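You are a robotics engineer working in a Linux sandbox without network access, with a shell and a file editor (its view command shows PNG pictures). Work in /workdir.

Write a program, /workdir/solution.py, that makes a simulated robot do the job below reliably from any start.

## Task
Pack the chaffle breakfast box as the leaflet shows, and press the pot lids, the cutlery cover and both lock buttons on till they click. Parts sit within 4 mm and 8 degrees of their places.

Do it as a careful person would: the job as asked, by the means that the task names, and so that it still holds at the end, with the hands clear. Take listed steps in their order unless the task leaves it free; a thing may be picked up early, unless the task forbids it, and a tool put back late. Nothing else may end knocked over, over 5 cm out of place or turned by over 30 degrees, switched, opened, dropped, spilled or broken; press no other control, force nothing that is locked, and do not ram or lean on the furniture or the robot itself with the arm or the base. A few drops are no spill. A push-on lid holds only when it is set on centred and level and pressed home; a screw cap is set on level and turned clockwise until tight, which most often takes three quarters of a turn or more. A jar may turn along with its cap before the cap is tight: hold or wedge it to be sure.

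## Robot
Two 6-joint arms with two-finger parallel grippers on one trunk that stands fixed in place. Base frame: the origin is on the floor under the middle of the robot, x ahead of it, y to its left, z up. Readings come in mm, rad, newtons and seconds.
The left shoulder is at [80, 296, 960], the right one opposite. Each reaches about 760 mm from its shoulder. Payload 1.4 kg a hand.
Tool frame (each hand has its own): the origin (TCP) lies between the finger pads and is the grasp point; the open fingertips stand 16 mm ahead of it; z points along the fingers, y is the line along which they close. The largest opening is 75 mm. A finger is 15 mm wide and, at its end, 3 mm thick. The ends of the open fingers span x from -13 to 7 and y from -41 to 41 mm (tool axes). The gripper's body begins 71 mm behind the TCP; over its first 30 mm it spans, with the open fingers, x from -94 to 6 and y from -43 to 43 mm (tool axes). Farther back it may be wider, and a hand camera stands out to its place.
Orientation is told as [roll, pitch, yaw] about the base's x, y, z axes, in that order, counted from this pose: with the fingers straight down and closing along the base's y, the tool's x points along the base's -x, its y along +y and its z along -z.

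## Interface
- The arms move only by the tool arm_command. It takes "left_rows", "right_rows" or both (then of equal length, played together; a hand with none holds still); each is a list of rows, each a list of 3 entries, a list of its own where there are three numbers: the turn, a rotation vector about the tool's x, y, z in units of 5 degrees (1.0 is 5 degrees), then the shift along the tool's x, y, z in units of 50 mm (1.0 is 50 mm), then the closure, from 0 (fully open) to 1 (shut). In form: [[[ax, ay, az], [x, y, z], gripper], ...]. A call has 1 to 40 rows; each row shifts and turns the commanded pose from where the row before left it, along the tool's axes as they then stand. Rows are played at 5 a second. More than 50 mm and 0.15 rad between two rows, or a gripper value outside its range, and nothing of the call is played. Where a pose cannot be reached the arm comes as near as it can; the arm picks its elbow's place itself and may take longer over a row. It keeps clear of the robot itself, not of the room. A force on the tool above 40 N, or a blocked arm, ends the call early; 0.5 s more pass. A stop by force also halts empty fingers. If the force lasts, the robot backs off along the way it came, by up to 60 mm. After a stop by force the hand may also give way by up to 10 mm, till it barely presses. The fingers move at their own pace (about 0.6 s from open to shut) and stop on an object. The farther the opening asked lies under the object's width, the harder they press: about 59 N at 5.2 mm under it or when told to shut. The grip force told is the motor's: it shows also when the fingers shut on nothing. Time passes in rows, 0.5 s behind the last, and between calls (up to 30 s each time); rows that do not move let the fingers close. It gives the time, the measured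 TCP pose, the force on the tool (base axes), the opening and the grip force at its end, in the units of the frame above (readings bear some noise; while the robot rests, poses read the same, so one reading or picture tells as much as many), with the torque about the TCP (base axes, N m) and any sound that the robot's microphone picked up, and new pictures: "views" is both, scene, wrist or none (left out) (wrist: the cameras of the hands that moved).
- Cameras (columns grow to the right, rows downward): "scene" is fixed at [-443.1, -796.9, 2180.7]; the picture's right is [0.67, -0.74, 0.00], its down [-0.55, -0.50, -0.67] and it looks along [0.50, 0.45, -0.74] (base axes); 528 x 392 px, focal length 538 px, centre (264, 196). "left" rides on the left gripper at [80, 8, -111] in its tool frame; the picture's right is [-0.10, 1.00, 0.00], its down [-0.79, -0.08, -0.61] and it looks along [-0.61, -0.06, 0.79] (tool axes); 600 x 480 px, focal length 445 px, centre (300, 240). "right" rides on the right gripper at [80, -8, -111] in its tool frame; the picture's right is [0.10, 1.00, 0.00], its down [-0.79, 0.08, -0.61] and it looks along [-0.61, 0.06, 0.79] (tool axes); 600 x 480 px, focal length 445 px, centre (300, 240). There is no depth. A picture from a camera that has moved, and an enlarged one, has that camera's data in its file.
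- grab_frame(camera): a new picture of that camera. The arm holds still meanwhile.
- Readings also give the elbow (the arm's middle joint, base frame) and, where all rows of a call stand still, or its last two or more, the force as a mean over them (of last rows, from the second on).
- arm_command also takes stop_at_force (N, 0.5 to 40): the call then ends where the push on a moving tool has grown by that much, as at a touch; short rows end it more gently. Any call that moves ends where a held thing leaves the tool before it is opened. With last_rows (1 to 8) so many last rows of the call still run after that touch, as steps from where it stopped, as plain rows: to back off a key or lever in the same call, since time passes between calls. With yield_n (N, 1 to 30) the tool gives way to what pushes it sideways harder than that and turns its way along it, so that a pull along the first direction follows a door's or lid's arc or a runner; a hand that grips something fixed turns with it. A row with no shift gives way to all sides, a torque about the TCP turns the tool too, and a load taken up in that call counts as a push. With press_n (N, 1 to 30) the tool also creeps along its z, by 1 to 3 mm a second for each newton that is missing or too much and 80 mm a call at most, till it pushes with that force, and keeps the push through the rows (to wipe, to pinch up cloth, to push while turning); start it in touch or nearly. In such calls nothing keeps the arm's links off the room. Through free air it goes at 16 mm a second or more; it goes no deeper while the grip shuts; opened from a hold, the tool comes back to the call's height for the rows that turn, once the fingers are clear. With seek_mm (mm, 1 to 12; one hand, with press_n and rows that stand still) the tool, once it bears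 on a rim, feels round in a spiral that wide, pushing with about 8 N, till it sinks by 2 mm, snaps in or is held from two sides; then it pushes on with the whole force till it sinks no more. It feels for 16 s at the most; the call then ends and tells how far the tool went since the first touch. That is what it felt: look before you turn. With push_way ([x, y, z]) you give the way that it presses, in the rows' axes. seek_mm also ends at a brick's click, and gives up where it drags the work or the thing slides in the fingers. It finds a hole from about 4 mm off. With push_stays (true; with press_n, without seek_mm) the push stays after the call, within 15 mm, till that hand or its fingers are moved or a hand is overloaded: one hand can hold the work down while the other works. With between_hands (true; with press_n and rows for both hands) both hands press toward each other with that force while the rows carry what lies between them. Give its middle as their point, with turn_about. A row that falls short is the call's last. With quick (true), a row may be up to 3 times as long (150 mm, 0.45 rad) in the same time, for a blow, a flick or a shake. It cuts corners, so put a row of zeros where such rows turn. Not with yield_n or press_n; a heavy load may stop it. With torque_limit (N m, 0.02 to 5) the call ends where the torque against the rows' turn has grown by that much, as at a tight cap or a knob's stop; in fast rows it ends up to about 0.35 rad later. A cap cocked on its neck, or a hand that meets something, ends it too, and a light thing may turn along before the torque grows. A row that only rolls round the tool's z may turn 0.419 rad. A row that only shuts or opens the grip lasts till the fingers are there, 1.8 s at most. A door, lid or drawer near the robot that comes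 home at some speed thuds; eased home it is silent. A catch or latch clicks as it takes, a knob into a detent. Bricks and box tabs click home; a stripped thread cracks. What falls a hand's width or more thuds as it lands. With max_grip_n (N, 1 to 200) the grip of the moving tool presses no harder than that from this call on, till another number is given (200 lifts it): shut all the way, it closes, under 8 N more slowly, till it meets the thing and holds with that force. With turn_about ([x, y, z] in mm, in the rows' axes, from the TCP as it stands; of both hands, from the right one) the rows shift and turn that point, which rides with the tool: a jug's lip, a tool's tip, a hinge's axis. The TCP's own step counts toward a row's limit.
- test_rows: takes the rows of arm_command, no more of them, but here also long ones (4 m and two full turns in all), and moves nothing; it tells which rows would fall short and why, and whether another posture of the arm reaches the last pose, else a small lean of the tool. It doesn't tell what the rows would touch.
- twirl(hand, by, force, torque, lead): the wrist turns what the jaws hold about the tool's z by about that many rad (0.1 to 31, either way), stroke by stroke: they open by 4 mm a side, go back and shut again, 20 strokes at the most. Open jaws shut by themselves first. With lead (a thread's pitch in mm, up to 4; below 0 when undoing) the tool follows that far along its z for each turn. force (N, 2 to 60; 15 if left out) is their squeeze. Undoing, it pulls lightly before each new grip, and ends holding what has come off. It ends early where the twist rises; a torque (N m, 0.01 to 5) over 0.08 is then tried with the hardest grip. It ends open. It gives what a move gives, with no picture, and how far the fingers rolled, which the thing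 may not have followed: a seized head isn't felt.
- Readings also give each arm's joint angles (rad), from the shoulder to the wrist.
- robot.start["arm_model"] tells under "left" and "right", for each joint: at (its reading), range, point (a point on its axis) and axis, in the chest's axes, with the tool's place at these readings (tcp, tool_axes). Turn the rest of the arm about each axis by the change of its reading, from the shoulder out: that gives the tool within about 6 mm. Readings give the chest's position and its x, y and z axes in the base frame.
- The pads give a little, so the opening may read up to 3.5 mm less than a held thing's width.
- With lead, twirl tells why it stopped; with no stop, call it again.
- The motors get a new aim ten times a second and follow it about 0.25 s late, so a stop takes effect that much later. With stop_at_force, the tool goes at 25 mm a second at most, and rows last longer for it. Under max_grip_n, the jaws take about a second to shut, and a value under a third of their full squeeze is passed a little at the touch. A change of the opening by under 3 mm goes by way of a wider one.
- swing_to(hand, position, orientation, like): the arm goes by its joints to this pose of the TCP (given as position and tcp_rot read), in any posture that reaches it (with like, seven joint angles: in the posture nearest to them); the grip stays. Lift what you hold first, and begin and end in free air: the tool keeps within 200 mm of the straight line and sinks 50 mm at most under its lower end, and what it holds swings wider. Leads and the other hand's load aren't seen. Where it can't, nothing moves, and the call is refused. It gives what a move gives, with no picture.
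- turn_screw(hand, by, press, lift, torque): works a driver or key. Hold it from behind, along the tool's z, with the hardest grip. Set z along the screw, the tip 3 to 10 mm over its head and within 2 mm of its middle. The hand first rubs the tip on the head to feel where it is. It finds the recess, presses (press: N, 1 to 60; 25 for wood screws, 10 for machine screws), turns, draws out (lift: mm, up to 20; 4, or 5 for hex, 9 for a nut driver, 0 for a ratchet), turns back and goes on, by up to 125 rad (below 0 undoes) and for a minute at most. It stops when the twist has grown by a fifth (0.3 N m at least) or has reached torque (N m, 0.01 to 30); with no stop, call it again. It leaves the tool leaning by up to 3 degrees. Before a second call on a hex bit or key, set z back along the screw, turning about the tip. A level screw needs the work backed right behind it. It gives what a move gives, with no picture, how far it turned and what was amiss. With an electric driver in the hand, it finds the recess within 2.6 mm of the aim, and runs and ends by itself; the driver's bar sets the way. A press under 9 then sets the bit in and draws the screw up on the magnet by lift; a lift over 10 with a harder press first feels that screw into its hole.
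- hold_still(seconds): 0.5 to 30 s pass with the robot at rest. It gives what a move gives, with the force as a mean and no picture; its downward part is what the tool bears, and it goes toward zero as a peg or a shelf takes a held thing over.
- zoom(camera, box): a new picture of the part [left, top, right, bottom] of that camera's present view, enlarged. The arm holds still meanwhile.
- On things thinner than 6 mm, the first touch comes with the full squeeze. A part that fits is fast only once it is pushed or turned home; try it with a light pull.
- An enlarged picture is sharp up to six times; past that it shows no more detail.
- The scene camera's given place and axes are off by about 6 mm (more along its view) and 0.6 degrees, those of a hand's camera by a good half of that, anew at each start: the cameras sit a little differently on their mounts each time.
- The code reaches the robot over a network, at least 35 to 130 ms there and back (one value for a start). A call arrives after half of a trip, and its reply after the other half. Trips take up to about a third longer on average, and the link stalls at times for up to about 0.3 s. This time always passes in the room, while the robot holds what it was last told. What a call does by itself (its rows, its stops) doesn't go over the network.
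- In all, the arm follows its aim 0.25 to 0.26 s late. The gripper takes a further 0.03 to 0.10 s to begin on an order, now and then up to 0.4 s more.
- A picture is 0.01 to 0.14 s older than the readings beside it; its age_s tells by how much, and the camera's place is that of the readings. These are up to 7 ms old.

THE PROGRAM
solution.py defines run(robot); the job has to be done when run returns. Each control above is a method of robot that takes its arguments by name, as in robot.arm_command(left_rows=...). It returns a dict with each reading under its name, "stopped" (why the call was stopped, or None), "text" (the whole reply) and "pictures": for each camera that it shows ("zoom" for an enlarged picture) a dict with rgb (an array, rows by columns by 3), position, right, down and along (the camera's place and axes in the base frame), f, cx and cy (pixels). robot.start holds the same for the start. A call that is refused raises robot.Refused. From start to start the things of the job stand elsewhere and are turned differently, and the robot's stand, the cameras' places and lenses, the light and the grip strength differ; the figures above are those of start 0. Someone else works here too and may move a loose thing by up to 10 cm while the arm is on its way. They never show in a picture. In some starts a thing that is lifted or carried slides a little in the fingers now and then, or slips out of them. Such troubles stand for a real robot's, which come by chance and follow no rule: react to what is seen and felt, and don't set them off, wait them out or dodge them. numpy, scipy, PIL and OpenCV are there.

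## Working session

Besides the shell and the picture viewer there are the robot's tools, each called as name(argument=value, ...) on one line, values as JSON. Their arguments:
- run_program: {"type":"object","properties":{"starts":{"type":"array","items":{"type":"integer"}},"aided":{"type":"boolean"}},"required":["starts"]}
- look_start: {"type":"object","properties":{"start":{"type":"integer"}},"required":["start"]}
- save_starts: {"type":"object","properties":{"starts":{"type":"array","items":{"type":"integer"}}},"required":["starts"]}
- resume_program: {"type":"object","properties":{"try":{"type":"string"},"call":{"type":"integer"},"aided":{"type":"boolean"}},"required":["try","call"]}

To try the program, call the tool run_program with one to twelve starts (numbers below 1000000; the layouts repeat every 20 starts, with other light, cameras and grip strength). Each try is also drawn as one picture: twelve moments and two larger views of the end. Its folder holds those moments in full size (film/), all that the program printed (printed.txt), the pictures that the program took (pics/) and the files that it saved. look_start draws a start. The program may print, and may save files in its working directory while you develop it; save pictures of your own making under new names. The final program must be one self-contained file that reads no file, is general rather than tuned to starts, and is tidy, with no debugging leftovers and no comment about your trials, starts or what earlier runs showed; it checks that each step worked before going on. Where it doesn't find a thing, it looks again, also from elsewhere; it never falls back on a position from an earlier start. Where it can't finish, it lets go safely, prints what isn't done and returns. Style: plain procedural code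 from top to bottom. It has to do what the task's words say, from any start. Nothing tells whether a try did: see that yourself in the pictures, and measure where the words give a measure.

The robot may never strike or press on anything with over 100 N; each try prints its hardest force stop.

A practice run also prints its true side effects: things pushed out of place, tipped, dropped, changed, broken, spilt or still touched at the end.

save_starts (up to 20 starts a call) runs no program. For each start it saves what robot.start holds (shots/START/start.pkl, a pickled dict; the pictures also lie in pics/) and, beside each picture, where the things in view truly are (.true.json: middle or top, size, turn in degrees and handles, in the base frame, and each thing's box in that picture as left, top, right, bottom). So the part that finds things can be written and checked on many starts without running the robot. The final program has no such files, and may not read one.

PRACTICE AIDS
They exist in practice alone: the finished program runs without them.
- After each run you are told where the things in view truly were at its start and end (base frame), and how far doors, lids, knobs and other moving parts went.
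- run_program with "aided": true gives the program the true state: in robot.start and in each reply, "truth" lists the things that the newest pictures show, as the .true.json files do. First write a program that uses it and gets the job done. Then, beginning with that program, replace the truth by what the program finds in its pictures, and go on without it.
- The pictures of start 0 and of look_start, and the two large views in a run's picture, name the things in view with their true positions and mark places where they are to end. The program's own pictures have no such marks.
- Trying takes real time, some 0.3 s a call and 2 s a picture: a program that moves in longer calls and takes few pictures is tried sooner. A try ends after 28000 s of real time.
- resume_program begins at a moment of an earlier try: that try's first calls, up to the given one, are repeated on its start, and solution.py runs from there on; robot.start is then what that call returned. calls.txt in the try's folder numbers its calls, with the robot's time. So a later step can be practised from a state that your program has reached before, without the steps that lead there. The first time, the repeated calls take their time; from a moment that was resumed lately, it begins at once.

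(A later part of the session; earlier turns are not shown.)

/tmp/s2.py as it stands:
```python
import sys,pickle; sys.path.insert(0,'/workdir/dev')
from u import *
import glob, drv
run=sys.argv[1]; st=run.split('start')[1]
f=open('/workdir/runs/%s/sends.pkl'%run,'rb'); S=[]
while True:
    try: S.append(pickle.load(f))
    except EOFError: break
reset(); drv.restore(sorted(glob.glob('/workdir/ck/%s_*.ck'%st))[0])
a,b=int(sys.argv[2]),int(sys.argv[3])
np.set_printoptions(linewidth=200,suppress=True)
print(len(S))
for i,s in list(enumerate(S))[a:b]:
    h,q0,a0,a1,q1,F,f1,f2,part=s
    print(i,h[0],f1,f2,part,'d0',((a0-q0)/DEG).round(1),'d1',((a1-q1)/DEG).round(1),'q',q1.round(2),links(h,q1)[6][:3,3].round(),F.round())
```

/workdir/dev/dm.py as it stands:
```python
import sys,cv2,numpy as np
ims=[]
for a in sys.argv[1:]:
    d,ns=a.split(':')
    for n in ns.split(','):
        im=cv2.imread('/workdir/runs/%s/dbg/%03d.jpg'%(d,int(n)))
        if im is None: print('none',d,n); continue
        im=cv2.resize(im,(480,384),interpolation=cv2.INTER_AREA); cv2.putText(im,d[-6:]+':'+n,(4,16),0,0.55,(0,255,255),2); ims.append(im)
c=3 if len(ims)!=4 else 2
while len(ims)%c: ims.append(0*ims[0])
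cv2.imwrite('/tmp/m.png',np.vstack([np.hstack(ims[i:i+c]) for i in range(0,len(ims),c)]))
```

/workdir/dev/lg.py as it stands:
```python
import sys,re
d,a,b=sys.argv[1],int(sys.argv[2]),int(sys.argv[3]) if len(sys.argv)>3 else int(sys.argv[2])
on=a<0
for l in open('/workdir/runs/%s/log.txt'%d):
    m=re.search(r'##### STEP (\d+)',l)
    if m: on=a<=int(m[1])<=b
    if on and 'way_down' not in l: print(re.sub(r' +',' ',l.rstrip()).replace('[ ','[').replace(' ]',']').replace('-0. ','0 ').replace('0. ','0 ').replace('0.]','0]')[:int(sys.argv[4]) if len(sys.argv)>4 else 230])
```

```bash
cd /workdir; cat src/k_job.py
```

```text
# ---------------------------------------------------------------- the job

# The leaflet's steps in their order: the part, what it goes on, and its seat there.
STEPS = ([('long divider', 'box', shift(z=FLOOR) @ about(2, np.pi / 2))]
         + [('short divider', 'box', shift(x, y, FLOOR)) for x, y in zip((-55, 55), DIVIDER_ROWS)]
         + [('sausage', 'box', shift(55.2, y, FLOOR + 0.2)) for y in SAUSAGE_ROWS[::-1]]
         + [('ice pack', 'box', shift(-55.2, 66.2, FLOOR))]
         + [('chaffle', 'box', shift(-55.2, y, FLOOR)) for y in CHAFFLE_ROWS]
         + [(pot, 'box', shift(x, RING_ROW, FLOOR)) for pot, x in zip(('syrup pot', 'cheese pot'), RINGS)]
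         + [('pot lid', pot, shift(z=29)) for pot in ('syrup pot', 'cheese pot')]
         + [('lid', 'box', shift(z=RIM))]
         + [('button', 'box', shift(x, 0, RIM + 4.9)) for x in PINS]
         + [('fork', 'lid', shift(0, 11.8, 4.2)), ('spoon', 'lid', shift(0, -11.8, 4.2)), ('cover', 'lid', shift(z=7.3))])
FLAT = ('lid', 'ice pack', 'rack', 'cover', 'board', 'cheese pot', 'syrup pot', 'fork', 'pot lid', 'button')
FIXED = ('rack', 'board', 'stand')


def lacking(name):
    return max(sum(step[0] == name for step in STEPS), 1) - sum(part['kind'] == name for part in PARTS)


def take_stock():
    """Looks over the table and finds all that is on it."""
    y, PARTS[1:] = WORLD['box']['pose'][1, 3], []
    views = survey((260, y - 520), (830, y + 600))
    map_table(views)
    low, high = table_corners()
    for pose in find('dividers', views, low - 40, high + 40, 1, True):
        stand = dict(kind='stand', pose=pose, place=pose, hand=None)
        PARTS.extend([stand] + [dict(kind=name, pose=pose @ seat, hand=None, on=stand) for name, seat in IN_STAND])
    for names, flat in ((FLAT, True), (('ice pack', 'chaffle', 'sausage'), False), (('spoon',), True)):
        for name in filter(lacking, names):
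            PARTS.extend(dict(kind=name, pose=pose, hand=None) for pose in find(name, views, low - 40, high + 40, lacking(name), flat))
        if names is FLAT:
            recalibrate(views, [part for part in PARTS if not part.get('on')])
    for part in PARTS:
        i, j = cells(apply(part['pose'], KINDS[part['kind']]['cloud']))
        if WORLD['fixtures'][i, j].max() > TABLE + 20:
            WORLD['fixtures'][:i.max() + 40, j.min() - 10:j.max() + 10] = TABLE
    for name, _, _ in STEPS:
        if lacking(name):
            PARTS.append(dict(kind=name, pose=None, hand=None))
            with contextlib.suppress(Setback):
                look_for(PARTS[-1])


def choose_pick(part, task):
    """The hand and the grip for picking a part up, if any: one that can set it down too, or else pass it on."""
    name, maps, options = part['kind'], relief(), []
    taken = {hand: leavings(hand, name, task) for hand in SIDE}
    for hand in hands_for(part['pose']):
        grips = picks(hand, part, maps)
        if len(grips['mark']):
            options.append((top_mark(grips) - 20, hand, grips))
            if len(taken[hand]['mark']) and grips['sound'][0]:
                both = improved(hand, name, varied(grips, 250), [taking(part, maps), task])
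                options.append((top_mark(both), hand, both))
    for mark, hand, grips in list(options):
        hope = mark + 20 + top_mark(taken[OTHER[hand]]) - 8
        if 'leave' not in grips and grips['sound'][:1].any() and hope > max(option[0] for option in options) and KINDS[name]['size'][0] > 60:
            plan = plan_handover(hand, name, grips, taken[OTHER[hand]], maps)
            if plan:
                options.append((plan['mark'] - 9.5, hand, plan['given']))
    if not options:
        return None, None
    _, hand, grips = max(options, key=lambda option: (option[2]['sound'][:1].any(), option[0]))
    return hand, some_of(grips, [0])


def park(part, hands):
    """Stands a held part on the table, within reach of one of the hands."""
    task = parking(part, relief(), hands)
    way = way_down(part, task)
    if not len(way['mark']):
        raise Setback(f'there is no way to set the {part["kind"]} down')
    set_down(part, task, way['leave'])


def change_grip(part, task, direct):
    """Passes a held part on, or stands it on the table, if that makes for a better grip; tells whether it did."""
    hand, name, maps = part['hand'], part['kind'], relief()
    taken, large = leavings(OTHER[hand], name, task), KINDS[name]['size'][0] > 60
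    if large and top_mark(taken) - 7.5 > top_mark(direct):
        plan = plan_handover(hand, name, in_hand(part), taken, maps)
        if plan and plan['taken']['mark'][0] - 7.5 > top_mark(direct):
            hand_over(part, plan)
            return True
    if len(direct['mark']):
        return False
    if 'divider' in name or part['which'] and name != 'lid':
        grips = best_of(square_grips(name, 1500))
        plan = plan_handover(hand, name, in_hand(part), some_of(grips, grips['which'] == 0), maps)
        if plan:
            hand_over(part, plan)
            return True
    park(part, [hand if top_mark(leavings(hand, name, task)) > top_mark(taken) else OTHER[hand]])
    return True


def recover(trouble):
    """Gets the hands clear after a setback and finds what has been lost."""
    print('trying again, because', trouble)
    for hand, arm in ARMS.items():
        update_held()
        part, arm['sag'] = arm['part'], 0.3 * arm['sag']
        if part and not feels(hand, part['width']):
            part['lost'] = True
            let_go(hand, 15)
        elif part and part.pop('astray', False):
            park(part, [hand])
            part['lost'] = True
        if headroom(hand, true_joints(hand)[None], relief())[0] < 0:
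            rise(hand, 20)
    for hand, arm in sorted(ARMS.items(), key=lambda item: bool(item[1]['part'])):
        if any(part.get('lost') for part in PARTS) if arm['part'] else arm_gap(hand, true_joints(hand)) < 60:
            stand_aside(hand)
    for part in PARTS:
        if part.get('lost') and part['pose'] is not None:
            look_for(part)
        part['lost'] = False


def persist(action, *arguments, tries=10):
    """Does an action, and tries it anew after each setback."""
    trouble = None
    for _ in range(tries):
        try:
            if trouble:
                recover(trouble)
            return action(*arguments)
        except TROUBLES as setback:
            trouble = setback
    raise trouble


def take_up(part, task_for):
    """Picks a part up with a task in mind; a far one is first drawn near enough for a good grip."""
    while True:
        hand, grips = choose_pick(part, task_for(relief([part])))
        stand, sound = lowest(part), bool(hand) and grips['sound'][0]
        far = min(norm((centre_of(part) - shoulder(h))[:2]) for h in SIDE) > 510
        if sound or part.get('fetches', 0) >= (4 if stand['kind'] == 'stand' else 9):
            break
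        if stand['kind'] == 'stand':
            fetch(part)
        elif far and stand is part and (not hand or top_mark(grips) < 1):
            draw_near(part)
        else:
            break
        part['fetches'] = part.get('fetches', 0) + 1
    if not hand:
        part['lost'] = True
        raise Setback(f'no hand can get hold of the {part["kind"]}')
    if sound and stand['kind'] == 'stand' and len(riders(stand)) == 1 and overturn(stand, 27):
        turn_back(hand, part)
    else:
        grab(hand, part, grips)
        lift_out(hand, part, sound)


def deliver(part, task_for, base=None):
    """Takes a part to where a task wants it, changing the grip on the way if need be; returns the hand that left it."""
    for _ in range(4):
        if not part['hand']:
            take_up(part, task_for)
        hand, task = part['hand'], task_for(relief())
        way = way_down(part, task)
        if top_mark(way) > 2.5 or not change_grip(part, task, way):
            set_down(part, task, way['leave'], base)
            return hand
    raise Setback(f'no grip serves for the {part["kind"]}')


def box_goal():
    """Where the box is within easy reach with few things in the way, and those things."""
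    box, others = WORLD['box']['pose'], [part for part in standing() if lowest(part) is not WORLD['box']]
    dx, dy = (v.ravel() for v in np.meshgrid(np.arange(0., -200, -5), np.arange(-100., 101, 10)))
    corners = apply(shift(dx, dy) @ box, panel(-55, 55, -65, 65, 0))[..., :2]
    far = np.min([norm(corners - shoulder(hand)[:2]) for hand in SIDE], 0).max(1)
    costs = (np.maximum(far - 500, 0) / 18) ** 2 + np.hypot(dx, dy) / 300 + (3 if riders(WORLD['box']) else 0.3) * (np.hypot(dx, dy) > 0)
    costs += np.maximum(400 - box[0, 3] - dx, 0) / 50 * (dx < 0)
    costs[box[0, 3] + dx - 105 < table_corners()[0][0]] = np.inf
    waiting = [part for part in others if not part.get('done')]
    for name, on, seat in STEPS:
        for part in [part for part in waiting if part['kind'] == name and on == 'box'][:1]:
            waiting = [other for other in waiting if other is not part]
            reaches = {hand: norm((centre_of(part) - shoulder(hand))[:2]) for hand in SIDE}
            hands = [hand for hand in SIDE if reaches[hand] <= max(580, min(reaches.values()))]
            far = np.min([norm(((shift(dx, dy) @ box @ seat)[:, :3, 3] - shoulder(hand))[:, :2]) for hand in hands], 0)
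            costs += np.clip((far - 550) / 60, 0, 1) * (2 if 'divider' in name else 0.8)
    shares, in_way = np.linspace(0.2, 1, 5)[:, None], []
    for part in others:
        points = apply(part['pose'], KINDS[part['kind']]['cloud'])
        local = abs(apply(inverse(shift(dx * shares, dy * shares) @ box), points)[..., :2]) - [111 + 24 * (points[:, 2].max() > TABLE + 48), 83]
        gaps = local.max(-1).min(-1)
        in_way.append((gaps.min(0) < min(6, gaps[:, dx ** 2 + dy ** 2 == 0].min() - 1)) | (gaps[-1] < (6 if part['kind'] in FIXED else 15)))
        costs += in_way[-1] * (100 if part['kind'] in FIXED or 'divider' in part['kind'] else 1 + KINDS[part['kind']]['size'][0] / 150)
    k = costs.argmin()
    return shift(dx[k], dy[k]) @ box, [part for part, hit in zip(others, in_way) if hit[k] and part['kind'] not in FIXED]


def drag_box(goal):
    """Draws the box over the table by its wall."""
    box, maps, options = WORLD['box'], relief(), []
    move = shift(*(goal - box['pose'])[:2, 3], 0)
    for hand in [hand for hand in SIDE if not ARMS[hand]['part']]:
        grips = picks(hand, box, maps)
        ease = comfort(hand, move @ box['pose'] @ grips['tool'])
        options.append((hand, best_of({**grips, 'mark': np.where(ease > 0.2, grips['mark'] + ease, -np.inf)}, 1)))
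    hand, grips = max(options, key=lambda option: top_mark(option[1]))
    if not len(grips['mark']):
        raise Setback('no hand can get hold of the box')
    grab(hand, box, grips)
    drag(hand, move @ tool_pose(hand), box, move @ box['pose'])
    last_look(hand, box, tool_pose(hand) @ shift(z=HOVER), relief())


def bring_box_near():
    """Draws the box to where the arms reach into all of it, having put aside what is in the way."""
    box = WORLD['box']
    goal, in_way = box_goal()
    if riders(box):
        box['place'] = box['pose']
    if norm((goal - box['pose'])[:2, 3]) > 8:
        lane = [solid(np.vstack([apply(pose, block(-135, 135, -95, 95, 0, RIM)) for pose in (box['pose'], goal)]))]
        for part in [arm['part'] for arm in ARMS.values() if arm['part'] and in_way] + in_way:
            deliver(part, lambda maps: parking(part, maps, list(SIDE), lane))
        drag_box(goal)
    box['place'] = box['pose']


def seat_error(part, pose):
    """How far (mm) and by what angle (degrees) a part is off its seat; of cutlery, the roll is not judged."""
    shape = KINDS[part['kind']]
    turns = unscrew(inverse(pose) @ part['pose'] @ shape['alike'])[:, 3:] * [part['kind'] not in RELEASE, 1, 1]
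    return centre_of(part) - apply(pose, [shape['middle']])[0], norm(turns).min() / DEG


def in_seat(part, pose):
    """Whether a part sits well enough. The ice pack has play between its walls, which is taken out later."""
    miss, angle = seat_error(part, pose)
    return norm(miss[:2]) < (10 if part['kind'] == 'ice pack' else 3.6) and miss[2] < 3 and angle < 7


def check_seat(hand, part, seat):
    """Looks from both hands whether a part that has just been let go sits as it should, or has caught on something."""
    views, prior, pose = look_at_both(hand, part, [true_joints(hand)]), resting(part, 3, 4, 0.6), part['pose']
    seated, lean = fit_widely(part, views, prior, pose)[2], min(14 / KINDS[part['kind']]['size'][0], 0.17)
    if seated < 0.75:
        loose = resting(part, 3, 4, 10)
        fits = [fit_part(part, views, loose, start=pose @ shift(z=z) @ about(1, k * lean)) for z, k in ((0, 0), (7, 0), (7, 1), (7, -1))]
        pose, _, support, count, _ = max(fits, key=lambda fit: fit[2] * min(fit[3], 40))
        if support > max(seated + 0.1, 0.5) and count > 25:
            follow(part, pose)
            prior = loose
    if observe(views, bearers(part['on']) + [(part, prior)])[1][-1] < 0.35:
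        part.update(lost=True, on=None)
        raise Setback(f'the {part["kind"]} is not in its seat')
    if not in_seat(part, part['on']['pose'] @ seat):
        raise Setback(f'the {part["kind"]} sits askew')


def pack(part, base, seat):
    """Puts a part into its seat, unless it has just been found there, and presses it home if it is to click."""
    name = part['kind']
    if part.pop('found', False) and not part['hand'] and in_seat(part, base['pose'] @ seat):
        part.update(on=base, seat=seat)
    elif name == 'ice pack' and part.get('on') is base and norm(seat_error(part, base['pose'] @ seat)[0]) < 14 and part.get('easings', 0) < 3:
        part['easings'] = part.get('easings', 0) + 1
        check_seat(ease_off_guide(part, seat), part, seat)
    else:
        hand = deliver(part, lambda maps: seating(part, base['pose'] @ seat, maps), base)
        if name not in PRESSED or not part['clicked']:
            check_seat(hand, part, seat)
    for _ in range(3 if name == 'ice pack' else 0):
        way = -(seat_error(part, base['pose'] @ seat)[0] @ base['pose'][:3, 0]) * base['pose'][:3, 0]
        if norm(way) > 2.6:
            check_seat(shove(part, way), part, seat)
    if name in PRESSED and not part.get('clicked') and not press_home(part):
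        part['presses'] = part.get('presses', 0) + 1
        if part['presses'] < 2 or seat_error(part, base['pose'] @ seat)[0][2] > 1:
            raise Setback(f'the {name} has not clicked')
    part['done'] = True
    for arm in ARMS.values():
        arm['shunned'].clear()


def do_step(name, on, seat):
    """One step of the leaflet, with the part of its kind that is best to be had."""
    box, base = WORLD['box'], next(part for part in PARTS if part['kind'] == on)
    if 'place' not in box or norm((box['pose'] - box['place'])[:2, 3]) > 25:
        bring_box_near()

    def distance(part):
        return min(norm(centre_of(part) - shoulder(hand)) for hand in SIDE) * (-1 if 'divider' in name else 1)
    waiting = [part for part in PARTS if part['kind'] == name and not part.get('done')]
    if all(part['pose'] is None for part in waiting):
        look_for(waiting[0])
    part = min((part for part in waiting if part['pose'] is not None), key=lambda part: (not part['hand'], part.get('on') is not base, distance(part)))
    if name == 'lid' and not part['hand'] and part['pose'][1, 0] > 0:
        part['pose'] = part['pose'] @ about(2, np.pi)
    pack(part, base, seat)


def make_ready():
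    """Finds the box, calibrates both arms on it and takes stock of the table."""
    persist(find_box)
    for hand in ('right', 'left'):
        persist(calibrate_arm, hand)
        persist(travel, hand, home(hand))
    persist(take_stock, tries=3)


def make_safe():
    """Sets down what the hands hold and takes them clear of the table."""
    for hand, arm in ARMS.items():
        with contextlib.suppress(*TROUBLES):
            if arm['part']:
                persist(park, arm['part'], [hand], tries=2)
        with contextlib.suppress(*TROUBLES):
            grip(hand, max(arm['opening'], 30))
            arm['part'] = None
            if headroom(hand, true_joints(hand)[None], relief())[0] < 0:
                rise(hand, 20)
            travel(hand, home(hand))


def run(robot):
    left = list(STEPS)
    try:
        begin(robot)
        make_ready()
        while left:
            persist(do_step, *left[0])
            left.pop(0)
    except TROUBLES as trouble:
        print('stopped, because', trouble)
    make_safe()
    print('not in place: ' + ', '.join(step[0] for step in left) if left else 'the box is packed')
```

```bash
cd /workdir; python3 dev/lg.py 033_start47 0 2 230 | head -120; grep -n "box_goal" runs/033_start47/log.txt | cut -c1-200
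```

```text
 159.1 c75 p34 ##### STEP 0 long divider
 159.1 c75 p34 box_goal -> [567. -1.] [427. -1.] ['syrup pot', 'pot lid', 'button']
 159.1 c75 p34 grab right syrup pot [410 13. 759.] mark 14.83 which 0 span 38 lean1 roll0 at [2. 0 32.] slant [0 0 0]
 169.5 c78 p35 observe syrup pot s0.98 d[0.7 0.7 -0.2 0 0 -0.8] warp [0 -0.1 -0.6 0 0 -0]
 173.3 c81 p35 lower -> [11.2 0] left 0.26 F [2. 1. -0] xy [-0.2 0.1]
 176.1 c83 p35 grab -> opening 36.70
 177.7 c85 p36 set_down right syrup pot [420 -460 740] drop 0.00 lean1 roll0
 183.9 c87 p37 observe syrup pot s0.67 d[0.7 0.1 -0.2 0.5 -0.3 0] warp [0 0 0 0 0 -0]
 187.6 c89 p37 lower -> [-3.5] left -0.74 F [-2. 3. 4.] xy [-0.2 -0.1]
 191.1 c92 p37 grab left pot lid [337. 75. 745.] mark 14.62 which 0 span 45 lean5 roll0 at [-4. 0 18.] slant [0 0 0]
 200.1 c95 p38 observe pot lid s0.94 d[-0.7 0.8 -0.6 0 -0.1 -0.1] warp [-0.1 0.1 -1.5 0 0 -0]
 202.8 c97 p38 lower -> [0] left -0.96 F [0 1. 1.] xy [0.4 0.7]
 205.4 c99 p38 grab -> opening 43.10
 207.0 c101 p39 set_down left pot lid [540 335. 740] drop 0.00 lean5 roll0
 212.6 c103 p40 observe pot lid s0.82 d[-0.8 -0.5 -0.6 -0.3 0 0.1] warp [0 0 0 0 0 -0]
 215.8 c105 p40 lower -> [-3.5] left -1.40 F [7. 0 1.] xy [1.2 0.5]
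 219.6 c108 p40 grab right button [369. -62. 747.] mark 16.19 which 0 span 20 lean3 roll0 at [-7. 0 16.] slant [0 0 0]
 226.5 c111 p41 observe button s0.94 d[-1.2 -1.2 -0.2 0 0 -0.2] warp [0.1 -0.1 -0.4 0 0 -0]
 231.1 c115 p41 lower -> [7.2 0] left -0.60 F [-4. -3. 2.] xy [-0.2 -0.4]
 233.0 c117 p41 grab -> opening 18.70
 234.6 c119 p42 recover !!! there is no way to set the button down [55.2, 18.7]
 234.6 c119 p42 box_goal -> [567. -1.] [427. -1.] []
 234.6 c119 p42 grab left box [567. -1. 779.] mark 9.09 which 1 span 9 lean20 roll0 at [-5. -78. 30] slant [0 0 0]
 238.9 c121 p42 TEXT left hand out of reach, approached as far as the arm can: row 23 (row 23: the arm would meet the other arm; short by 6.0 mm and 0.035 rad) q [0.485, 1.072, 0.0, 0.723, 1.161, 1.239, -0.785]
 245.3 c123 p42 TEXT left hand out of reach, approached as far as the arm can: row 2 (row 2: the arm would meet the other arm; short by 4.0 mm and 0.035 rad) q [0.487, 1.063, 0.0, 0.768, 1.119, 1.236, -0.806]
 247.3 c125 p42 TEXT left hand out of reach, approached as far as the arm can: row 3 (row 3: the arm would meet the other arm; short by 4.0 mm and 0.017 rad) q [0.536, 1.045, 0.0, 0.829, 1.08, 1.239, -0.899]
 249.5 c127 p42 TEXT left hand out of reach, approached as far as the arm can: row 3 (row 3: the arm would meet the other arm; short by 7.0 mm and 0.052 rad) q [0.538, 1.084, 0.0, 0.745, 1.133, 1.227, -0.953]
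 251.7 c129 p42 TEXT left hand out of reach, approached as far as the arm can: row 3 (row 3: the arm would meet the other arm; short by 4.0 mm and 0.052 rad) q [0.534, 1.035, 0.0, 0.864, 1.023, 1.218, -0.941]
 254.1 c131 p42 TEXT left hand out of reach, approached as far as the arm can: row 2 (row 2: the arm would meet the other arm; short by 7.0 mm and 0.035 rad) q [0.536, 1.037, 0.0, 0.862, 1.025, 1.218, -0.948]
 256.2 c132 p42 recover !!! the left camera has no place to look from [24.8, 18.7]
 261.8 c133 p42 box_goal -> [567. -1.] [427. -1.] []
 261.8 c133 p42 grab left box [567. -1. 779.] mark 6.67 which 5 span 2 lean10 roll0 at [-64. -82. 41.] slant [0 0 0]
 271.0 c136 p43 observe box s0.72 d[0.5 0.6 0 0.1 0 0.1] warp [0 0 0 0.1 0 -0]
 275.9 c140 p43 settle -> [3.9 2.3 0.3]
 277.4 c142 p43 TEXT left hand out of reach, approached as far as the arm can: row 1 (row 1: the arm would meet the other arm; short by 4.0 mm and 0.0 rad) q [0.534, 1.025, 0.0, 0.965, 1.094, 1.381, -1.052]
 278.3 c143 p43 REFUSED swing_to it found no way there; nothing moved
 278.3 c143 p43 recover !!! the left arm stopped: out of reach [30.5, 18.7]
 284.3 c144 p43 box_goal -> [567. -2.] [427. -2.] []
 284.3 c144 p43 grab left box [567. -2. 779.] mark 6.19 which 5 span 2 lean55 roll0 at [-60 -82. 53.] slant [0 0 0]
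 290.8 c147 p44 observe box s0.71 d[-0.2 0.3 0 0.1 0 -0.1] warp [0 0 0 0 0 -0]
 295.6 c151 p44 settle -> [-2. -1.9 -2.7]
 297.7 c153 p44 lower -> [11.1 0] left -1.33 F [-3. 1. 0] xy [-3.1 -1.2]
 300.4 c156 p44 settle -> [-1.5 0.2 -1.4]
 301.5 c157 p44 grab -> opening 2.60
 301.5 c157 p44 drag box [-5.5 -139.9 0.5 0 0 0] lean55 roll0
 308.5 c160 p44 settle -> [14.5 6.1 1.2]
 311.0 c162 p44 drag -> [426. -2. 779.]
 312.5 c164 p45 observe box s0.12 d[0 0 0 0 0 0] warp [0 0 0 0 0 0]
 312.5 c164 p45 recover !!! the box is not where it was [14.7, 18.7]
 322.7 c167 p45 look_for box
 333.2 c177 p50 find_again -> box True [443. 14. 779.] -81.49
 333.2 c177 p50 refit_riders ->
 333.2 c177 p50 look_for -> [443. 14. 779.] [0 0 1.]
 333.2 c177 p50 box_goal -> [443. 14.] [423. 4.] []
 333.2 c177 p50 grab left box [443. 14. 779.] mark 9.01 which 1 span 10 lean1 roll0 at [-2. -78. 53.] slant [0 0 0]
 341.4 c180 p51 observe box s0.69 d[-0.3 1.2 0 -0.3 -0.1 -0] warp [0 -0.1 0 -0.2 0.1 -0]
 345.9 c184 p51 settle -> [-1.2 -2.8 1.6]
 348.2 c186 p51 lower -> [12.1 0] left -2.67 F [-3. 3. 1.] xy [-2.7 -0.1]
 350.9 c189 p51 settle -> [-0.2 -1.5 -0.2]
 351.9 c190 p51 grab -> opening 10.10
 351.9 c190 p51 drag box [6.9 -21.3 -0.1 0 0 0] lean1 roll0
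 355.2 c193 p51 settle -> [3.5 1.6 0.1]
 357.6 c195 p51 drag -> [424. 5. 779.]
 359.1 c197 p52 observe box s0.67 d[-2. 5.3 0 -0.2 0 0.4] warp [-0.2 -0.4 -0.1 -0.1 0 0]
 359.1 c197 p52 grab left long divider [634. 240 775.] mark 14.96 which 0 span 3 lean52 roll0 at [-8. 0 50] slant [0 0 0]
 365.8 c200 p53 observe stand s0.85 d[1.5 -0.2 0 0 0 -0.2] long divider s0.94 d[2. -0.2 0 -0.1 0 -0.1] warp [0 0.1 -0.6 0 -0.1 0]
 370.6 c204 p53 settle -> [-0.7 -0.8 -2.9]
 372.8 c206 p53 lower -> [9.2 0] left 0.33 F [2. -1. 1.] xy [-0.4 -1.2]
 376.6 c210 p53 grab -> opening 1.80
 378.1 c212 p54 set_down left long divider [429. 8. 743.] drop 0.00 lean52 roll0
 391.9 c216 p56 observe box s0.78 d[0.1 -0.5 0 0.1 0 0.2] long divider s0.89 d[-1.8 0.5 0.6 0.1 -0.1 -0.1] warp [-0.2 0.5 -0.4 0.1 0.1 0]
 405.8 c229 p56 lower -> [56. 51. 37.4 23.8 10.1 -3.5] left -1.03 F [-1. 1. 4.] xy [-0.5 -0.8]
 409.2 c234 p58 observe box s0.69 d[-0.3 -0.2 0 0.1 0 -0.1] long divider s0.86 d[-1. -0.4 -0.3 -0.2 -0.1 0.2] warp [-0.1 0 0 -0.2 0.2 -0]
 409.2 c234 p58 seat_error -> long divider [-0.6 -0.8 -0.3] 0.39
 412.0 c235 p58 === CHECKPOINT step 1 call 235 cpu 63 rss 399 06:20
 412.0 c235 p58 ##### STEP 1 short divider
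 412.0 c235 p58 grab left short divider [606. 225. 775.] mark 15.95 which 0 span 3 lean36 roll0 at [-5. 0 50] slant [0 0 0]
 420.5 c238 p59 observe stand s0.83 d[-1.9 0.2 0 0 0 0] short divider s0.93 d[-1. 0 0 -0.3 0 0.1] warp [-0.6 -0.1 0 0.1 -0.1 -0.1]
 424.9 c242 p59 lower -> [9.9 0] left 0.49 F [4. 0 2.] xy [2.1 1.2]
 428.6 c246 p59 grab -> opening 2.00
 430.2 c248 p60 set_down left short divider [467. 70 743.] drop 0.00 lean37 roll0
 437.8 c252 p62 observe box s0.68 d[-0.2 0.6 0 0 -0.1 0.1] short divider s0.87 d[-0.7 0.5 0.5 -0.1 0.2 -0.4] warp [0.3 0 -0.3 0.1 0.2 -0.1]
 448.5 c262 p62 lower -> [56. 51. 37.4 23.8 10.1 -3.5] left -0.17 F [1. -1. 4.] xy [0.9 -0.3]
 451.8 c267 p64 observe box s0.68 d[0.1 0 0 0 0 0] short divider s0.92 d[-0.3 -0.4 0.1 -0.1 0 0.2] warp [0.2 0.1 -0.4 0.1 0.1 -0.1]
 451.8 c267 p64 seat_error -> short divider [-0.4 0.3 0.2] 0.28
 454.3 c268 p64 === CHECKPOINT step 2 call 268 cpu 69 rss 399 06:21
 454.3 c268 p64 ##### STEP 2 short divider
 454.3 c268 p64 grab left short divider [576. 213. 775.] mark 17.26 which 0 span 3 lean23 roll0 at [-4. 0 45.] slant [0 0 0]
 460.5 c271 p65 observe stand s0.66 d[-0.3 0.2 0 0 0 0.1] short divider s0.96 d[0.4 0.2 0 0 0 0.1] warp [-0.1 -0.1 0 0.1 0 -0]
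 465.4 c275 p65 lower -> [12.9 0] left 1.01 F [-7. 0 0] xy [0.3 0.2]
 468.2 c278 p65 grab -> opening 2.10
 469.9 c280 p66 set_down left short divider [432. -47. 743.] drop 0.00 lean23 roll0
 469.9 c281 p66 TEXT left hand out of reach, approached as far as the arm can: row 11 (row 11: the arm would meet the other arm; short by 9.0 mm and 0.017 rad) q [0.635, 0.883, 0.0, 1.044, 0.953, 1.265, -0.745]
 474.2 c282 p66 recover !!! the left arm stopped: out of reach [2.1, 18.7]
 474.2 c282 p66 set_down left short divider [432. -47. 743.] drop 0.00 lean23 roll0
 474.2 c282 p66 recover !!! no free way for the left arm [2.1, 18.7]
 474.2 c282 p66 set_down left short divider [432. -47. 743.] drop 0.00 lean23 roll0
 474.2 c282 p66 recover !!! no free way for the left arm [2.1, 18.7]
 474.2 c282 p66 set_down left short divider [432. -47. 743.] drop 0.00 lean23 roll0
 474.2 c282 p66 recover !!! no free way for the left arm [2.1, 18.7]
 474.2 c282 p66 set_down left short divider [432. -47. 743.] drop 0.00 lean23 roll0
 474.2 c282 p66 recover !!! no free way for the left arm [2.1, 18.7]
 474.2 c282 p66 set_down left short divider [432. -47. 743.] drop 0.00 lean23 roll0
 474.2 c282 p66 GIVING UP STEP 2 no free way for the left arm
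 474.2 c282 p66 set_down left short divider [485. 160 740] drop -0.00 lean23 roll0
 484.4 c284 p67 observe short divider s0.96 d[0.6 0.4 0.2 0 -0.1 -0.4] warp [0 0 0 0 0 0]
 488.2 c287 p67 lower -> [-3.5] left -0.93 F [3. 0 5.] xy [0.5 -0.5]
 495.1 c292 p67 recover !!! there is no way to set the button down [30.1, 18.7]
 495.1 c293 p67 TEXT heard: thud
 502.6 c295 p67 === CHECKPOINT step 3 call 295 cpu 79 rss 410 06:22
5: 159.1 c75 p34 box_goal -> [567.  -1.] [427.  -1.] ['syrup pot', 'pot lid', 'button']
29: 234.6 c119 p42 box_goal -> [567.  -1.] [427.  -1.] []
38: 261.8 c133 p42 box_goal -> [567.  -1.] [427.  -1.] []
45: 284.3 c144 p43 box_goal -> [567.  -2.] [427.  -2.] []
61: 333.2 c177 p50 box_goal -> [443.  14.] [423.   4.] []
222: 943.9 c533 p122 box_goal -> [582. 100.] [497.   0.] []
```

```bash
cd /workdir; sed -n 118,290p runs/033_start47/log.txt | cut -c1-200 | grep -v "settle ->\|lower ->\|way_down"
```

```text
 474.2 c282 p66 set_down left short divider [432. -47. 743.] drop 0.00 lean23 roll0
 474.2 c282 p66 GIVING UP STEP 2 no free way for the left arm
 474.2 c282 p66 set_down left short divider [485. 160. 740.] drop -0.00 lean23 roll0
 484.4 c284 p67  observe short divider s0.96 d[ 0.6  0.4  0.2 -0.  -0.1 -0.4] warp [ 0. -0.  0. -0. -0.  0.] 
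 495.1 c292 p67 recover !!! there is no way to set the button down [30.1, 18.7]
 495.1 c293 p67 TEXT heard: thud
 502.6 c295 p67 === CHECKPOINT step 3 call 295 cpu 79 rss 410 06:22
 502.6 c295 p67 ##### STEP 3 sausage
 502.6 c295 p67 grab left sausage [398. 468. 754.] mark 11.70 which 0 span 20  lean20 roll0 at [-31.   0.  20.] slant [0. 0. 0.]
 507.4 c298 p68  observe sausage s0.80 d[3.5 0.4 2.  0.1 0.3 2.8] warp [ 0.5 -0.   0.5 -0.   0.   0. ] 
 516.7 c306 p68 grab -> opening 19.40
 518.3 c308 p69 set_down left sausage [374. -57. 744.] drop 5.53 lean21 roll14
 528.4 c312 p71  in_hand True slid [ 1.1  0.6 -5.1  0.   5.7  0.8]
 528.4 c312 p71  observe box s0.63 d[ 0.8 -0.1  0.   0.1  0.1 -0.1] sausage s0.97 d[ 0.9  0.  -0.6 -0.1 -0.3 -0. ] warp [-0.1 -0.1 -0.2  0.1 -0.1  0. ] 
 528.4 c312 p71 recover !!! the sausage has slid in the fingers [19.3, 29.8]
 528.4 c312 p71 hand_over left sausage [434. -74. 893.] [33. -9.  1.] mark 8.31
 540.2 c317 p73  observe sausage s0.92 d[-0.1 -0.1 -0.1 -0.2 -0.3  0.3] warp [ 0.3 -0.2  0.4  0.   0.1  0. ] 
 551.2 c323 p73 set_down right sausage [374. -57. 744.] drop 0.00 lean11 roll11
 560.2 c327 p75  observe box s0.76 d[-0.8  0.5 -0.   0.  -0.1  0.1] sausage s0.96 d[-0.   0.   1.4 -0.1  0.8 -0.1] warp [ 0.  -0.6  0.3 -0.  -0.1 -0. ] 
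 571.4 c338 p77 observe box s0.75 d[ 0.8 -1.1 -0.   0.  -0.1 -0.7] sausage s0.71 d[-0.1  0.1 -0.6  0.  -0.2  0.8] warp [-0.2 -0.4  0.5 -0.1 -0.1 -0.1] 
 571.4 c338 p77 seat_error -> sausage [ 1.7  0.4 -0.6] 1.92
 574.4 c339 p77 === CHECKPOINT step 4 call 339 cpu 91 rss 522 06:24
 574.4 c339 p77 ##### STEP 4 sausage
 574.4 c339 p77 grab left sausage [694. 486. 750.] mark 7.40 which 0 span 20  lean49 roll0 at [ 8.  0. 18.] slant [0. 0. 0.]
 583.9 c342 p78  observe sausage s1.00 d[ 0.5 -1.3  0.6 -0.1 -0.2 -0.6] warp [ 0.1 -0.1  0.1  0.  -0.  -0. ] 
 591.8 c348 p78 grab -> opening 19.30
 593.4 c350 p79 hand_over left sausage [308. 139. 894.] [-32.   0.  -3.] mark 9.31
 606.2 c355 p81  observe sausage s0.74 d[ 0.2 -0.6 -0.3 -0.5  0.5 -0.3] warp [ 0.1  0.5  0.4 -0.   0.1  0. ] 
 619.4 c363 p81 set_down right sausage [409. -52. 744.] drop 0.00 lean3 roll1
 629.3 c367 p83  in_hand True slid [-0.2  0.2  0.4 -0.  -0.4  0.2]
 629.3 c367 p83  observe box s0.73 d[-0.1 -0.3 -0.   0.  -0.  -0. ] sausage s0.94 d[-0.1 -0.1  0.2 -0.1  0.3  0. ] warp [ 0.2  0.1 -0.4 -0.1 -0.2 -0. ] 
 646.3 c384 p85 observe box s0.69 d[-0.3 -0.1 -0.   0.  -0.   0. ] sausage s0.24 d[ 0.3  0.1  0.  -0.   0.   0. ] warp [ 0.3  0.1  0.1 -0.1 -0.1 -0. ] 
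 646.3 c384 p85 recover !!! the sausage is not in its seat [34.3, 23.6]
 653.3 c385 p85  look_for sausage
 665.2 c395 p90   search -> sausage 0.81 (array([417., -56., 761.]), array([0.24, 0.04, 0.97]))
 665.2 c395 p90  look_for -> [417. -56. 761.] [0.24 0.04 0.97]
 665.2 c395 p90 seat_error -> sausage [ 8.5 -4.   7.3] 18.62
 665.2 c395 p90 grab right sausage [417. -56. 761.] mark 13.85 which 0 span 20  lean11 roll2 at [-1.  0. 23.] slant [0. 0. 0.]
 683.1 c398 p91  observe box s0.65 d[-0.4  0.2 -0.   0.   0.   0. ] sausage s0.89 d[-0.9 -0.   1.7  0.1 -0.   0.1] warp [-0.   0.  -0.8 -0.1 -0.   0. ] 
 694.5 c407 p91 grab -> opening 18.50
 696.5 c409 p92 set_down right sausage [408. -51. 744.] drop 6.73 lean3 roll1
 706.3 c414 p94  observe box s0.75 d[-0.2 -0.3 -0.1  0.   0.1  0.1] sausage s0.87 d[ 0.5  0.   0.2  0.2  0.4 -0.8] warp [ 0.5  0.1 -0.4 -0.1  0.1 -0.1] 
 719.6 c427 p96  in_hand True slid [  1.9  -0.1   1.4  -0.1 -11.3  -0. ]
 719.6 c427 p96  observe box s0.72 d[-0.1 -0.9 -0.1 -0.   0.   0. ] sausage s0.80 d[ 0.   0.   0.2 -0.   0.2 -0. ] warp [ 0.6 -0.5 -0.4 -0.  -0.   0. ] 
 719.6 c427 p96 recover !!! the sausage has slid in the fingers [34.3, 18.8]
 728.7 c429 p96 hand_over right sausage [473.  87. 917.] [-20.   0.   2.] mark 8.18
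 739.6 c434 p98  observe sausage s0.69 d[-0.1  0.4 -1.2  0.2  0.3  0.4] warp [ 0.2 -0.3  0.2  0.   0.   0. ] 
 757.0 c442 p98 set_down left sausage [407. -51. 744.] drop 4.39 lean35 roll0
 766.8 c446 p100  observe box s0.74 d[ 1.   0.3 -0.   0.   0.  -0.1] sausage s0.89 d[-1.4 -0.4 -0.9 -0.   0.5 -0.1] warp [-0.1 -0.3 -0.5  0.1 -0.  -0. ] 
 783.4 c462 p102  in_hand True slid [-0.8 -0.1 -0.3 -0.   8.3  0.2]
 783.4 c462 p102  observe box s0.68 d[ 0.1  0.5 -0.   0.  -0.  -0.3] sausage s0.92 d[-0.2 -0.2  0.3 -0.1 -0.  -0. ] warp [ 0.3 -0.4 -0.3  0.1  0.  -0.2] 
 800.2 c477 p104 observe box s0.71 d[-0.7  0.   0.   0.  -0.   0.2] sausage snan d[ 2.3 -0.1  0.1 -0.   0.1  6.7] warp [ 0.1 -0.4  0.3  0.1  0.  -0. ] 
 800.2 c477 p104 seat_error -> sausage [-0.3  1.6  0. ] 6.54
 802.8 c478 p104 === CHECKPOINT step 5 call 478 cpu 137 rss 592 06:30
 802.8 c478 p104 ##### STEP 5 ice pack
 802.8 c478 p104 grab left ice pack [719. 286. 766.] mark 4.77 which 0 span 30  lean61 roll6 at [-7.  0. 48.] slant [ 6. -0. 11.]
 810.8 c481 p105  observe ice pack s0.09 d[-0. -0.  0.  0.  0.  0.] warp [-0.  0.  0.  0.  0.  0.] 
 810.8 c481 p105 recover !!! the ice pack is not where it was [58.4, 33.8]
 810.8 c481 p105  look_for ice pack
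 832.0 c491 p110   search -> ice pack 0.74 (array([725., 297., 767.]), array([0., 0., 1.]))
 860.4 c498 p113   search -> ice pack 0.64 (array([726., 297., 766.]), array([0., 0., 1.]))
 860.4 c498 p113  look_for -> [726. 297. 766.] [0. 0. 1.]
 860.4 c498 p113 seat_error -> ice pack [241.  225.3  -3.5] 15.44
 860.4 c498 p113 grab left ice pack [726. 297. 766.] mark 4.55 which 0 span 36 UNSOUND lean62 roll10 at [-6.  0. 48.] slant [10. -0. 22.]
 889.3 c502 p114  observe ice pack s0.70 d[ 1.9  1.5  0.1  0.  -0.   0.1] warp [ 0.2 -0.1 -0.   0.   0.  -0. ] 
 902.7 c512 p114 grab -> opening 23.60
 906.7 c516 p115 set_down left ice pack [485.  71. 743.] drop 23.96 lean60 roll0
 922.0 c521 p117  observe box s0.23 d[0. 0. 0. 0. 0. 0.] ice pack s0.77 d[ 0.9  0.1  1.7 -0.   0.7 -0.9] warp [ 0.8  0.  -0.3  0.   0.   0. ] 
 922.0 c521 p117 recover !!! the box is not where it was [23.6, 33.8]
 932.8 c523 p117  look_for box
 943.9 c533 p122   find_again -> box False [427.   7. 779.] -81.65
 943.9 c533 p122   find_again -> box True [582. 100. 779.] -40.91
 943.9 c533 p122   refit_riders ->
 943.9 c533 p122  look_for -> [582. 100. 779.] [0. 0. 1.]
 943.9 c533 p122 box_goal -> [582. 100.] [497.   0.] []
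 943.9 c533 p122 recover !!! no hand can get hold of the box [23.6, 33.8]
 943.9 c533 p122 set_down left ice pack [583. 187. 743.] drop 25.63 lean60 roll0
 969.9 c537 p124  observe box s0.67 d[ 0.5  0.1  0.   0.   0.  -0.2] ice pack s0.82 d[-0.6  0.5 -0.7 -0.   0.9  0.6] warp [ 0.5 -0.4 -0.2 -0.1 -0.1 -0. ] 
 992.8 c558 p126 observe box s0.65 d[-0.4  0.2  0.   0.   0.   0.3] ice pack s0.84 d[ 0.1 -0.6 -0.  -0.3 -0.1 -0.1] warp [ 0.  -0.4 -0.1  0.  -0.1 -0. ] 
 992.8 c558 p126 seat_error -> ice pack [-0.3  0.7  7.5] 10.10
 992.8 c558 p126 recover !!! the ice pack sits askew [27.5, 33.8]
 998.9 c559 p126 seat_error -> ice pack [-0.3  0.7  7.5] 10.10
 998.9 c559 p126 ease_off_guide
 998.9 c559 p126  grab left ice pack [583. 187. 777.] mark 3.71 which 0 span 25  lean37 roll1 at [22.  0. 53.] slant [ 4.  0. -1.]
1004.0 c562 p127   observe box s0.76 d[-0.8  0.8  0.   0.  -0.  -0.1] ice pack s0.85 d[-0.3 -0.  -0.1 -0.  -0.  -0.4] warp [-0.2 -0.2  0.2  0.1  0.1 -0.1] 
1020.7 c571 p127  grab -> opening 25.60
1030.1 c578 p129 observe box s0.71 d[ 0.4  0.2  0.  -0.  -0.  -0.2] ice pack s0.68 d[ 1.6  1.8 -0.2  0.   0.1 -0.6] warp [-0.3 -0.5  0.8 -0.   0.  -0. ] 
1030.1 c578 p129 seat_error -> ice pack [ 1.5  0.3 -0.2] 0.35
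1030.1 c578 p129 seat_error -> ice pack [ 1.5  0.3 -0.2] 0.35
1030.1 c578 p129 seat_error -> ice pack [ 1.5  0.3 -0.2] 0.35
1030.1 c578 p129 seat_error -> ice pack [ 1.5  0.3 -0.2] 0.35
1033.9 c579 p129 === CHECKPOINT step 6 call 579 cpu 203 rss 592 06:37
1033.9 c579 p129 ##### STEP 6 chaffle
1033.9 c579 p129 grab left chaffle [348. 309. 763.] mark 14.36 which 0 span 13  lean14 roll0 at [ 5.  0. 39.] slant [0. 0. 0.]
1040.0 c582 p130  observe chaffle s0.97 d[-0.1  0.2 -0.9  0.7  0.  -0.6] warp [-0.1 -0.  -0.2 -0.   0.   0. ] 
1048.6 c589 p130 grab -> opening 12.40
1050.2 c591 p131 set_down left chaffle [558. 157. 743.] drop 5.50 lean14 roll0
1064.5 c596 p133  observe box s0.71 d[ 0.6 -0.4  0.1 -0.  -0.   0.1] chaffle s0.91 d[-0.6 -0.7 -0.9  0.1 -0.4 -0.2] warp [-0.4 -0.4  0.8  0.1 -0.   0. ] 
1077.7 c609 p135 observe box s0.70 d[ 0.   0.1  0.1  0.  -0.   0.1] chaffle s0.97 d[-0.   0.2  0.   0.4  0.  -0.1] warp [-0.5 -0.4  0.5  0.2  0.   0. ] 
1077.7 c609 p135 seat_error -> chaffle [-0.  -0.1 -0. ] 0.41
1080.4 c610 p135 === CHECKPOINT step 7 call 610 cpu 209 rss 592 06:38
1080.4 c610 p135 ##### STEP 7 chaffle
1080.4 c610 p135 grab left chaffle [336. 172. 763.] mark 15.87 which 0 span 13  lean23 roll0 at [-1.  0. 35.] slant [0. 0. 0.]
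1087.6 c613 p136  observe chaffle s0.96 d[-0.4  1.5 -0.9 -0.6  0.  -0.6] warp [-0.1 -0.1 -0.2 -0.  -0.   0. ] 
1097.3 c621 p136 grab -> opening 12.40
1099.1 c623 p137 set_down left chaffle [540. 136. 743.] drop 1.01 lean23 roll0
1103.4 c626 p139  observe box s0.73 d[-0.2  0.1  0.  -0.  -0.  -0.1] chaffle s0.86 d[ 1.3  1.  -1.   0.4  0.4  0.2] warp [-0.4 -0.4  0.2  0.1 -0.1  0. ] 
1113.1 c635 p141 observe box s0.73 d[-0.3  0.1  0.   0.  -0.   0.1] chaffle s0.91 d[-1.4  0.4  0.  -0.1 -0.1 -0.5] warp [-0.4 -0.5  0.5  0.1 -0.   0.1] 
1113.1 c635 p141 seat_error -> chaffle [-0.6  1.  -0. ] 0.61
1116.1 c636 p141 === CHECKPOINT step 8 call 636 cpu 216 rss 592 06:39
1116.1 c636 p141 ##### STEP 8 chaffle
1116.1 c636 p141 grab left chaffle [467. 393. 771.] mark 16.27 which 0 span 13  lean12 roll0 at [ 4.  0. 39.] slant [0. 0. 0.]
1121.5 c639 p142  observe chaffle s0.93 d[-1.4 -1.7 -0.2  0.4  0.  -0.8] warp [ 0.1 -0.1 -0.1 -0.   0.   0. ] 
1129.2 c645 p142 grab -> opening 12.40
1130.8 c647 p143 set_down left chaffle [521. 115. 743.] drop 0.00 lean11 roll0
1143.2 c652 p145  observe box s0.77 d[-0.8  0.4  0.   0.   0.   0.1] chaffle s0.92 d[-0.7 -0.8 -0.6 -0.4 -0.8 -0.8] warp [-0.2 -0.7  0.3  0.1 -0.  -0. ] 
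1156.5 c664 p147 observe box s0.76 d[ 0.2 -0.5  0.  -0.   0.  -0. ] chaffle s0.98 d[ 0.2  0.4 -0.5  0.4 -0.   0.3] warp [ 0.4 -0.3  0.1 -0.  -0.  -0. ] 
1156.5 c664 p147 seat_error -> chaffle [-0.1  0.4 -0.6] 0.46
1159.0 c665 p147 === CHECKPOINT step 9 call 665 cpu 222 rss 592 06:40
1159.0 c665 p147 ##### STEP 9 chaffle
1159.0 c665 p147 grab left chaffle [530. 432. 763.] mark 16.27 which 0 span 13  lean9 roll0 at [ 4.  0. 46.] slant [-0.  0.  0.]
1165.8 c668 p148  observe chaffle s0.99 d[ 0.4 -2.6 -0.5  0.2 -0.1  0.8] warp [-0.1 -0.2 -0.1 -0.  -0.   0. ] 
1174.8 c675 p148 grab -> opening 12.50
```

```bash
cd /workdir; python3 dev/dm.py 033_start47:102,103,104,113; sed -n 1,95p src/d_space.py; python3 /tmp/s2.py 033_start47 0 2000 > /tmp/o.txt; grep -n "grab\|let_go" /tmp/o.txt | awk -F: '$1>320 && $1<400' | cut -c1-200
```

```text
# ---------------------------------------------------------------- free space

TABLE = 740.
ORIGIN = np.array([100., -1000.])
MAP_SIZE = (900, 1800)
MARGINS = (1, 2, 4, 7, 12)
PARTS = []


def cells(points):
    ij = (points[..., :2] - ORIGIN).astype(np.int32)
    return np.clip(ij[..., 0], 0, MAP_SIZE[0] - 1), np.clip(ij[..., 1], 0, MAP_SIZE[1] - 1)


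def stamp(heights, solids):
    """Raises a height map to the tops of solids."""
    for planes, corners in solids:
        i, j = cells(np.array([corners.min(0) - 10, corners.max(0) + 10]))
        x, y = np.ogrid[i[0]:i[1] + 1, j[0]:j[1] + 1]
        a, b, c, d = planes.T[:, :, None, None].astype(np.float32)
        c = np.where(abs(c) < 1e-4, np.float32(1e-4), c)
        z = -(a * (x + ORIGIN[0] + 0.5).astype(np.float32) + (b * (y + ORIGIN[1] + 0.5) + d).astype(np.float32)) / c
        up = c[:, 0, 0] > 0
        top = z[up].min(0)
        window = heights[i[0]:i[1] + 1, j[0]:j[1] + 1]
        np.maximum(window, np.where(top > z[~up].max(0), top, 0), out=window)


def standing(without=()):
    return [p for p in PARTS if p['pose'] is not None and not p['hand'] and not any(p is w for w in without)]


def relief(without=(), extra=()):
    """Height maps of all that stands on the table, one for each margin that may be kept from it."""
    things = np.zeros(MAP_SIZE, np.float32)
    for part in standing(without):
        stamp(things, moved(part['pose'], KINDS[part['kind']]['solids']))
    stamp(things, extra)
    return [cv2.dilate(np.maximum(things + 0.5 * m, WORLD['fixtures']), np.ones((2 * m + 1, 2 * m + 1), np.uint8))
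            for m in MARGINS]


def finger_cloud():
    """Points on both shut fingers, and the side that each belongs to."""
    points = []
    for z in np.r_[16:-20:-4, -20:-72:-6]:
        x0, x1, thick = (np.interp(-z, -FINGER[:, 0], FINGER[:, k]) for k in (1, 2, 3))
        xs = np.linspace(x0, x1, 4 if z == 16 else 3)
        points += [(x, s * y, z, s) for s in (1, -1) for x in xs for y in (0, thick)]
    return np.array(points)


def block_cloud(corners, spacing):
    low, high = corners.min(0), corners.max(0)
    points = np.array(list(itertools.product(*(np.linspace(a, b, int((b - a) / spacing) + 2) for a, b in zip(low, high)))))
    return points[((points == low) | (points == high)).sum(1) > 1]


FINGER_CLOUD = finger_cloud()
BODY_CLOUD = np.vstack([block_cloud(corners, 16) for corners in BODY + CAMERA])


def fingers(opening):
    return FINGER_CLOUD[:, :3] + FINGER_CLOUD[:, 3:] * [0, opening / 2, 0]


def over_cells(tools, points, openings=0.):
    """For points that ride with tools, their heights and their cells in the flattened map. A fourth column tells the finger."""
    rows = np.concatenate([tools[:, :3, :3], tools[:, :3, 1:2] * np.reshape(openings, (-1, 1, 1)) / 2, tools[:, :3, 3:]], -1)
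    rows[:, :2, 4] -= ORIGIN
    columns = np.c_[points, np.zeros((len(points), 4 - points.shape[1])), np.ones(len(points))].astype(np.float32)
    x, y, z = (rows[:, k].astype(np.float32) @ columns.T for k in range(3))
    return z, x.astype(np.int32) * MAP_SIZE[1] + y.astype(np.int32)


def above(tools, points, heights):
    z, cell = over_cells(tools, points)
    return (z - heights.take(cell, mode='clip')).min(1)


def clearance(tools, openings, maps):
    """For each tool pose, how many of the margins the hand keeps; 0 where it collides."""
    level = np.zeros(len(tools), int)
    for first in range(0, len(tools), 1000):
        some = np.arange(first, min(first + 1000, len(tools)))
        z, cell = over_cells(tools[some], FINGER_CLOUD, openings[some])
        for heights in maps:
            free = (z > heights.take(cell, mode='clip')).all(1)
            if heights is maps[0]:
                free[free] = above(tools[some[free]], BODY_CLOUD, maps[3]) > 4
            some, z, cell = some[free], z[free], cell[free]
            level[some] += 1
    return level

350:348 l grip let_go sausage d0 [-0.1  1.8  1.1  2.4  0.8 -0.3] d1 [-0.   1.7  0.6  1.7  0.5 -0.2] q [ 0.69  0.84  1.67  0.08  1.05 -0.64] [406. -67. 766.] [-2.  0.  4.]
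352:350 l grip grab None d0 [-0.  -0.4 -0.7  0.8  0.1 -0. ] d1 [ 0.1 -0.4 -0.7  0.9  0.2 -0.1] q [ 0.68  0.77  1.66  0.21  1.06 -0.64] [398. -57. 787.] [-1. -1.  0.]
362:360 l grip grab None d0 [ 0.9  0.7 -0.3 -0.7 -1.7  0.6] d1 [ 0.7  0.8 -0.4  0.5 -1.4  0.3] q [0.02 1.18 0.72 0.76 1.75 1.71] [688. 275. 832.] [11.  2.  0.]
364:362 l travel grab None d0 [-0.   0.3  0.3 -0.4  0.1  0.1] d1 [-0.1 -0.2 -1.7  0.9 -0.1  0.3] q [-0.13  1.23  0.85  0.22  0.85 -0.72] [713. 300. 819.] [-2. -0. -1.]
373:371 l grip grab None d0 [-0.1 -0.4 -0.1  0.4  0.2 -0.2] d1 [-0.1 -0.2  0.2  0.1  0.2  0.1] q [-0.14  1.29  0.84  0.12  0.85 -0.71] [721. 302. 795.] [ 2. -0.  1.]
```

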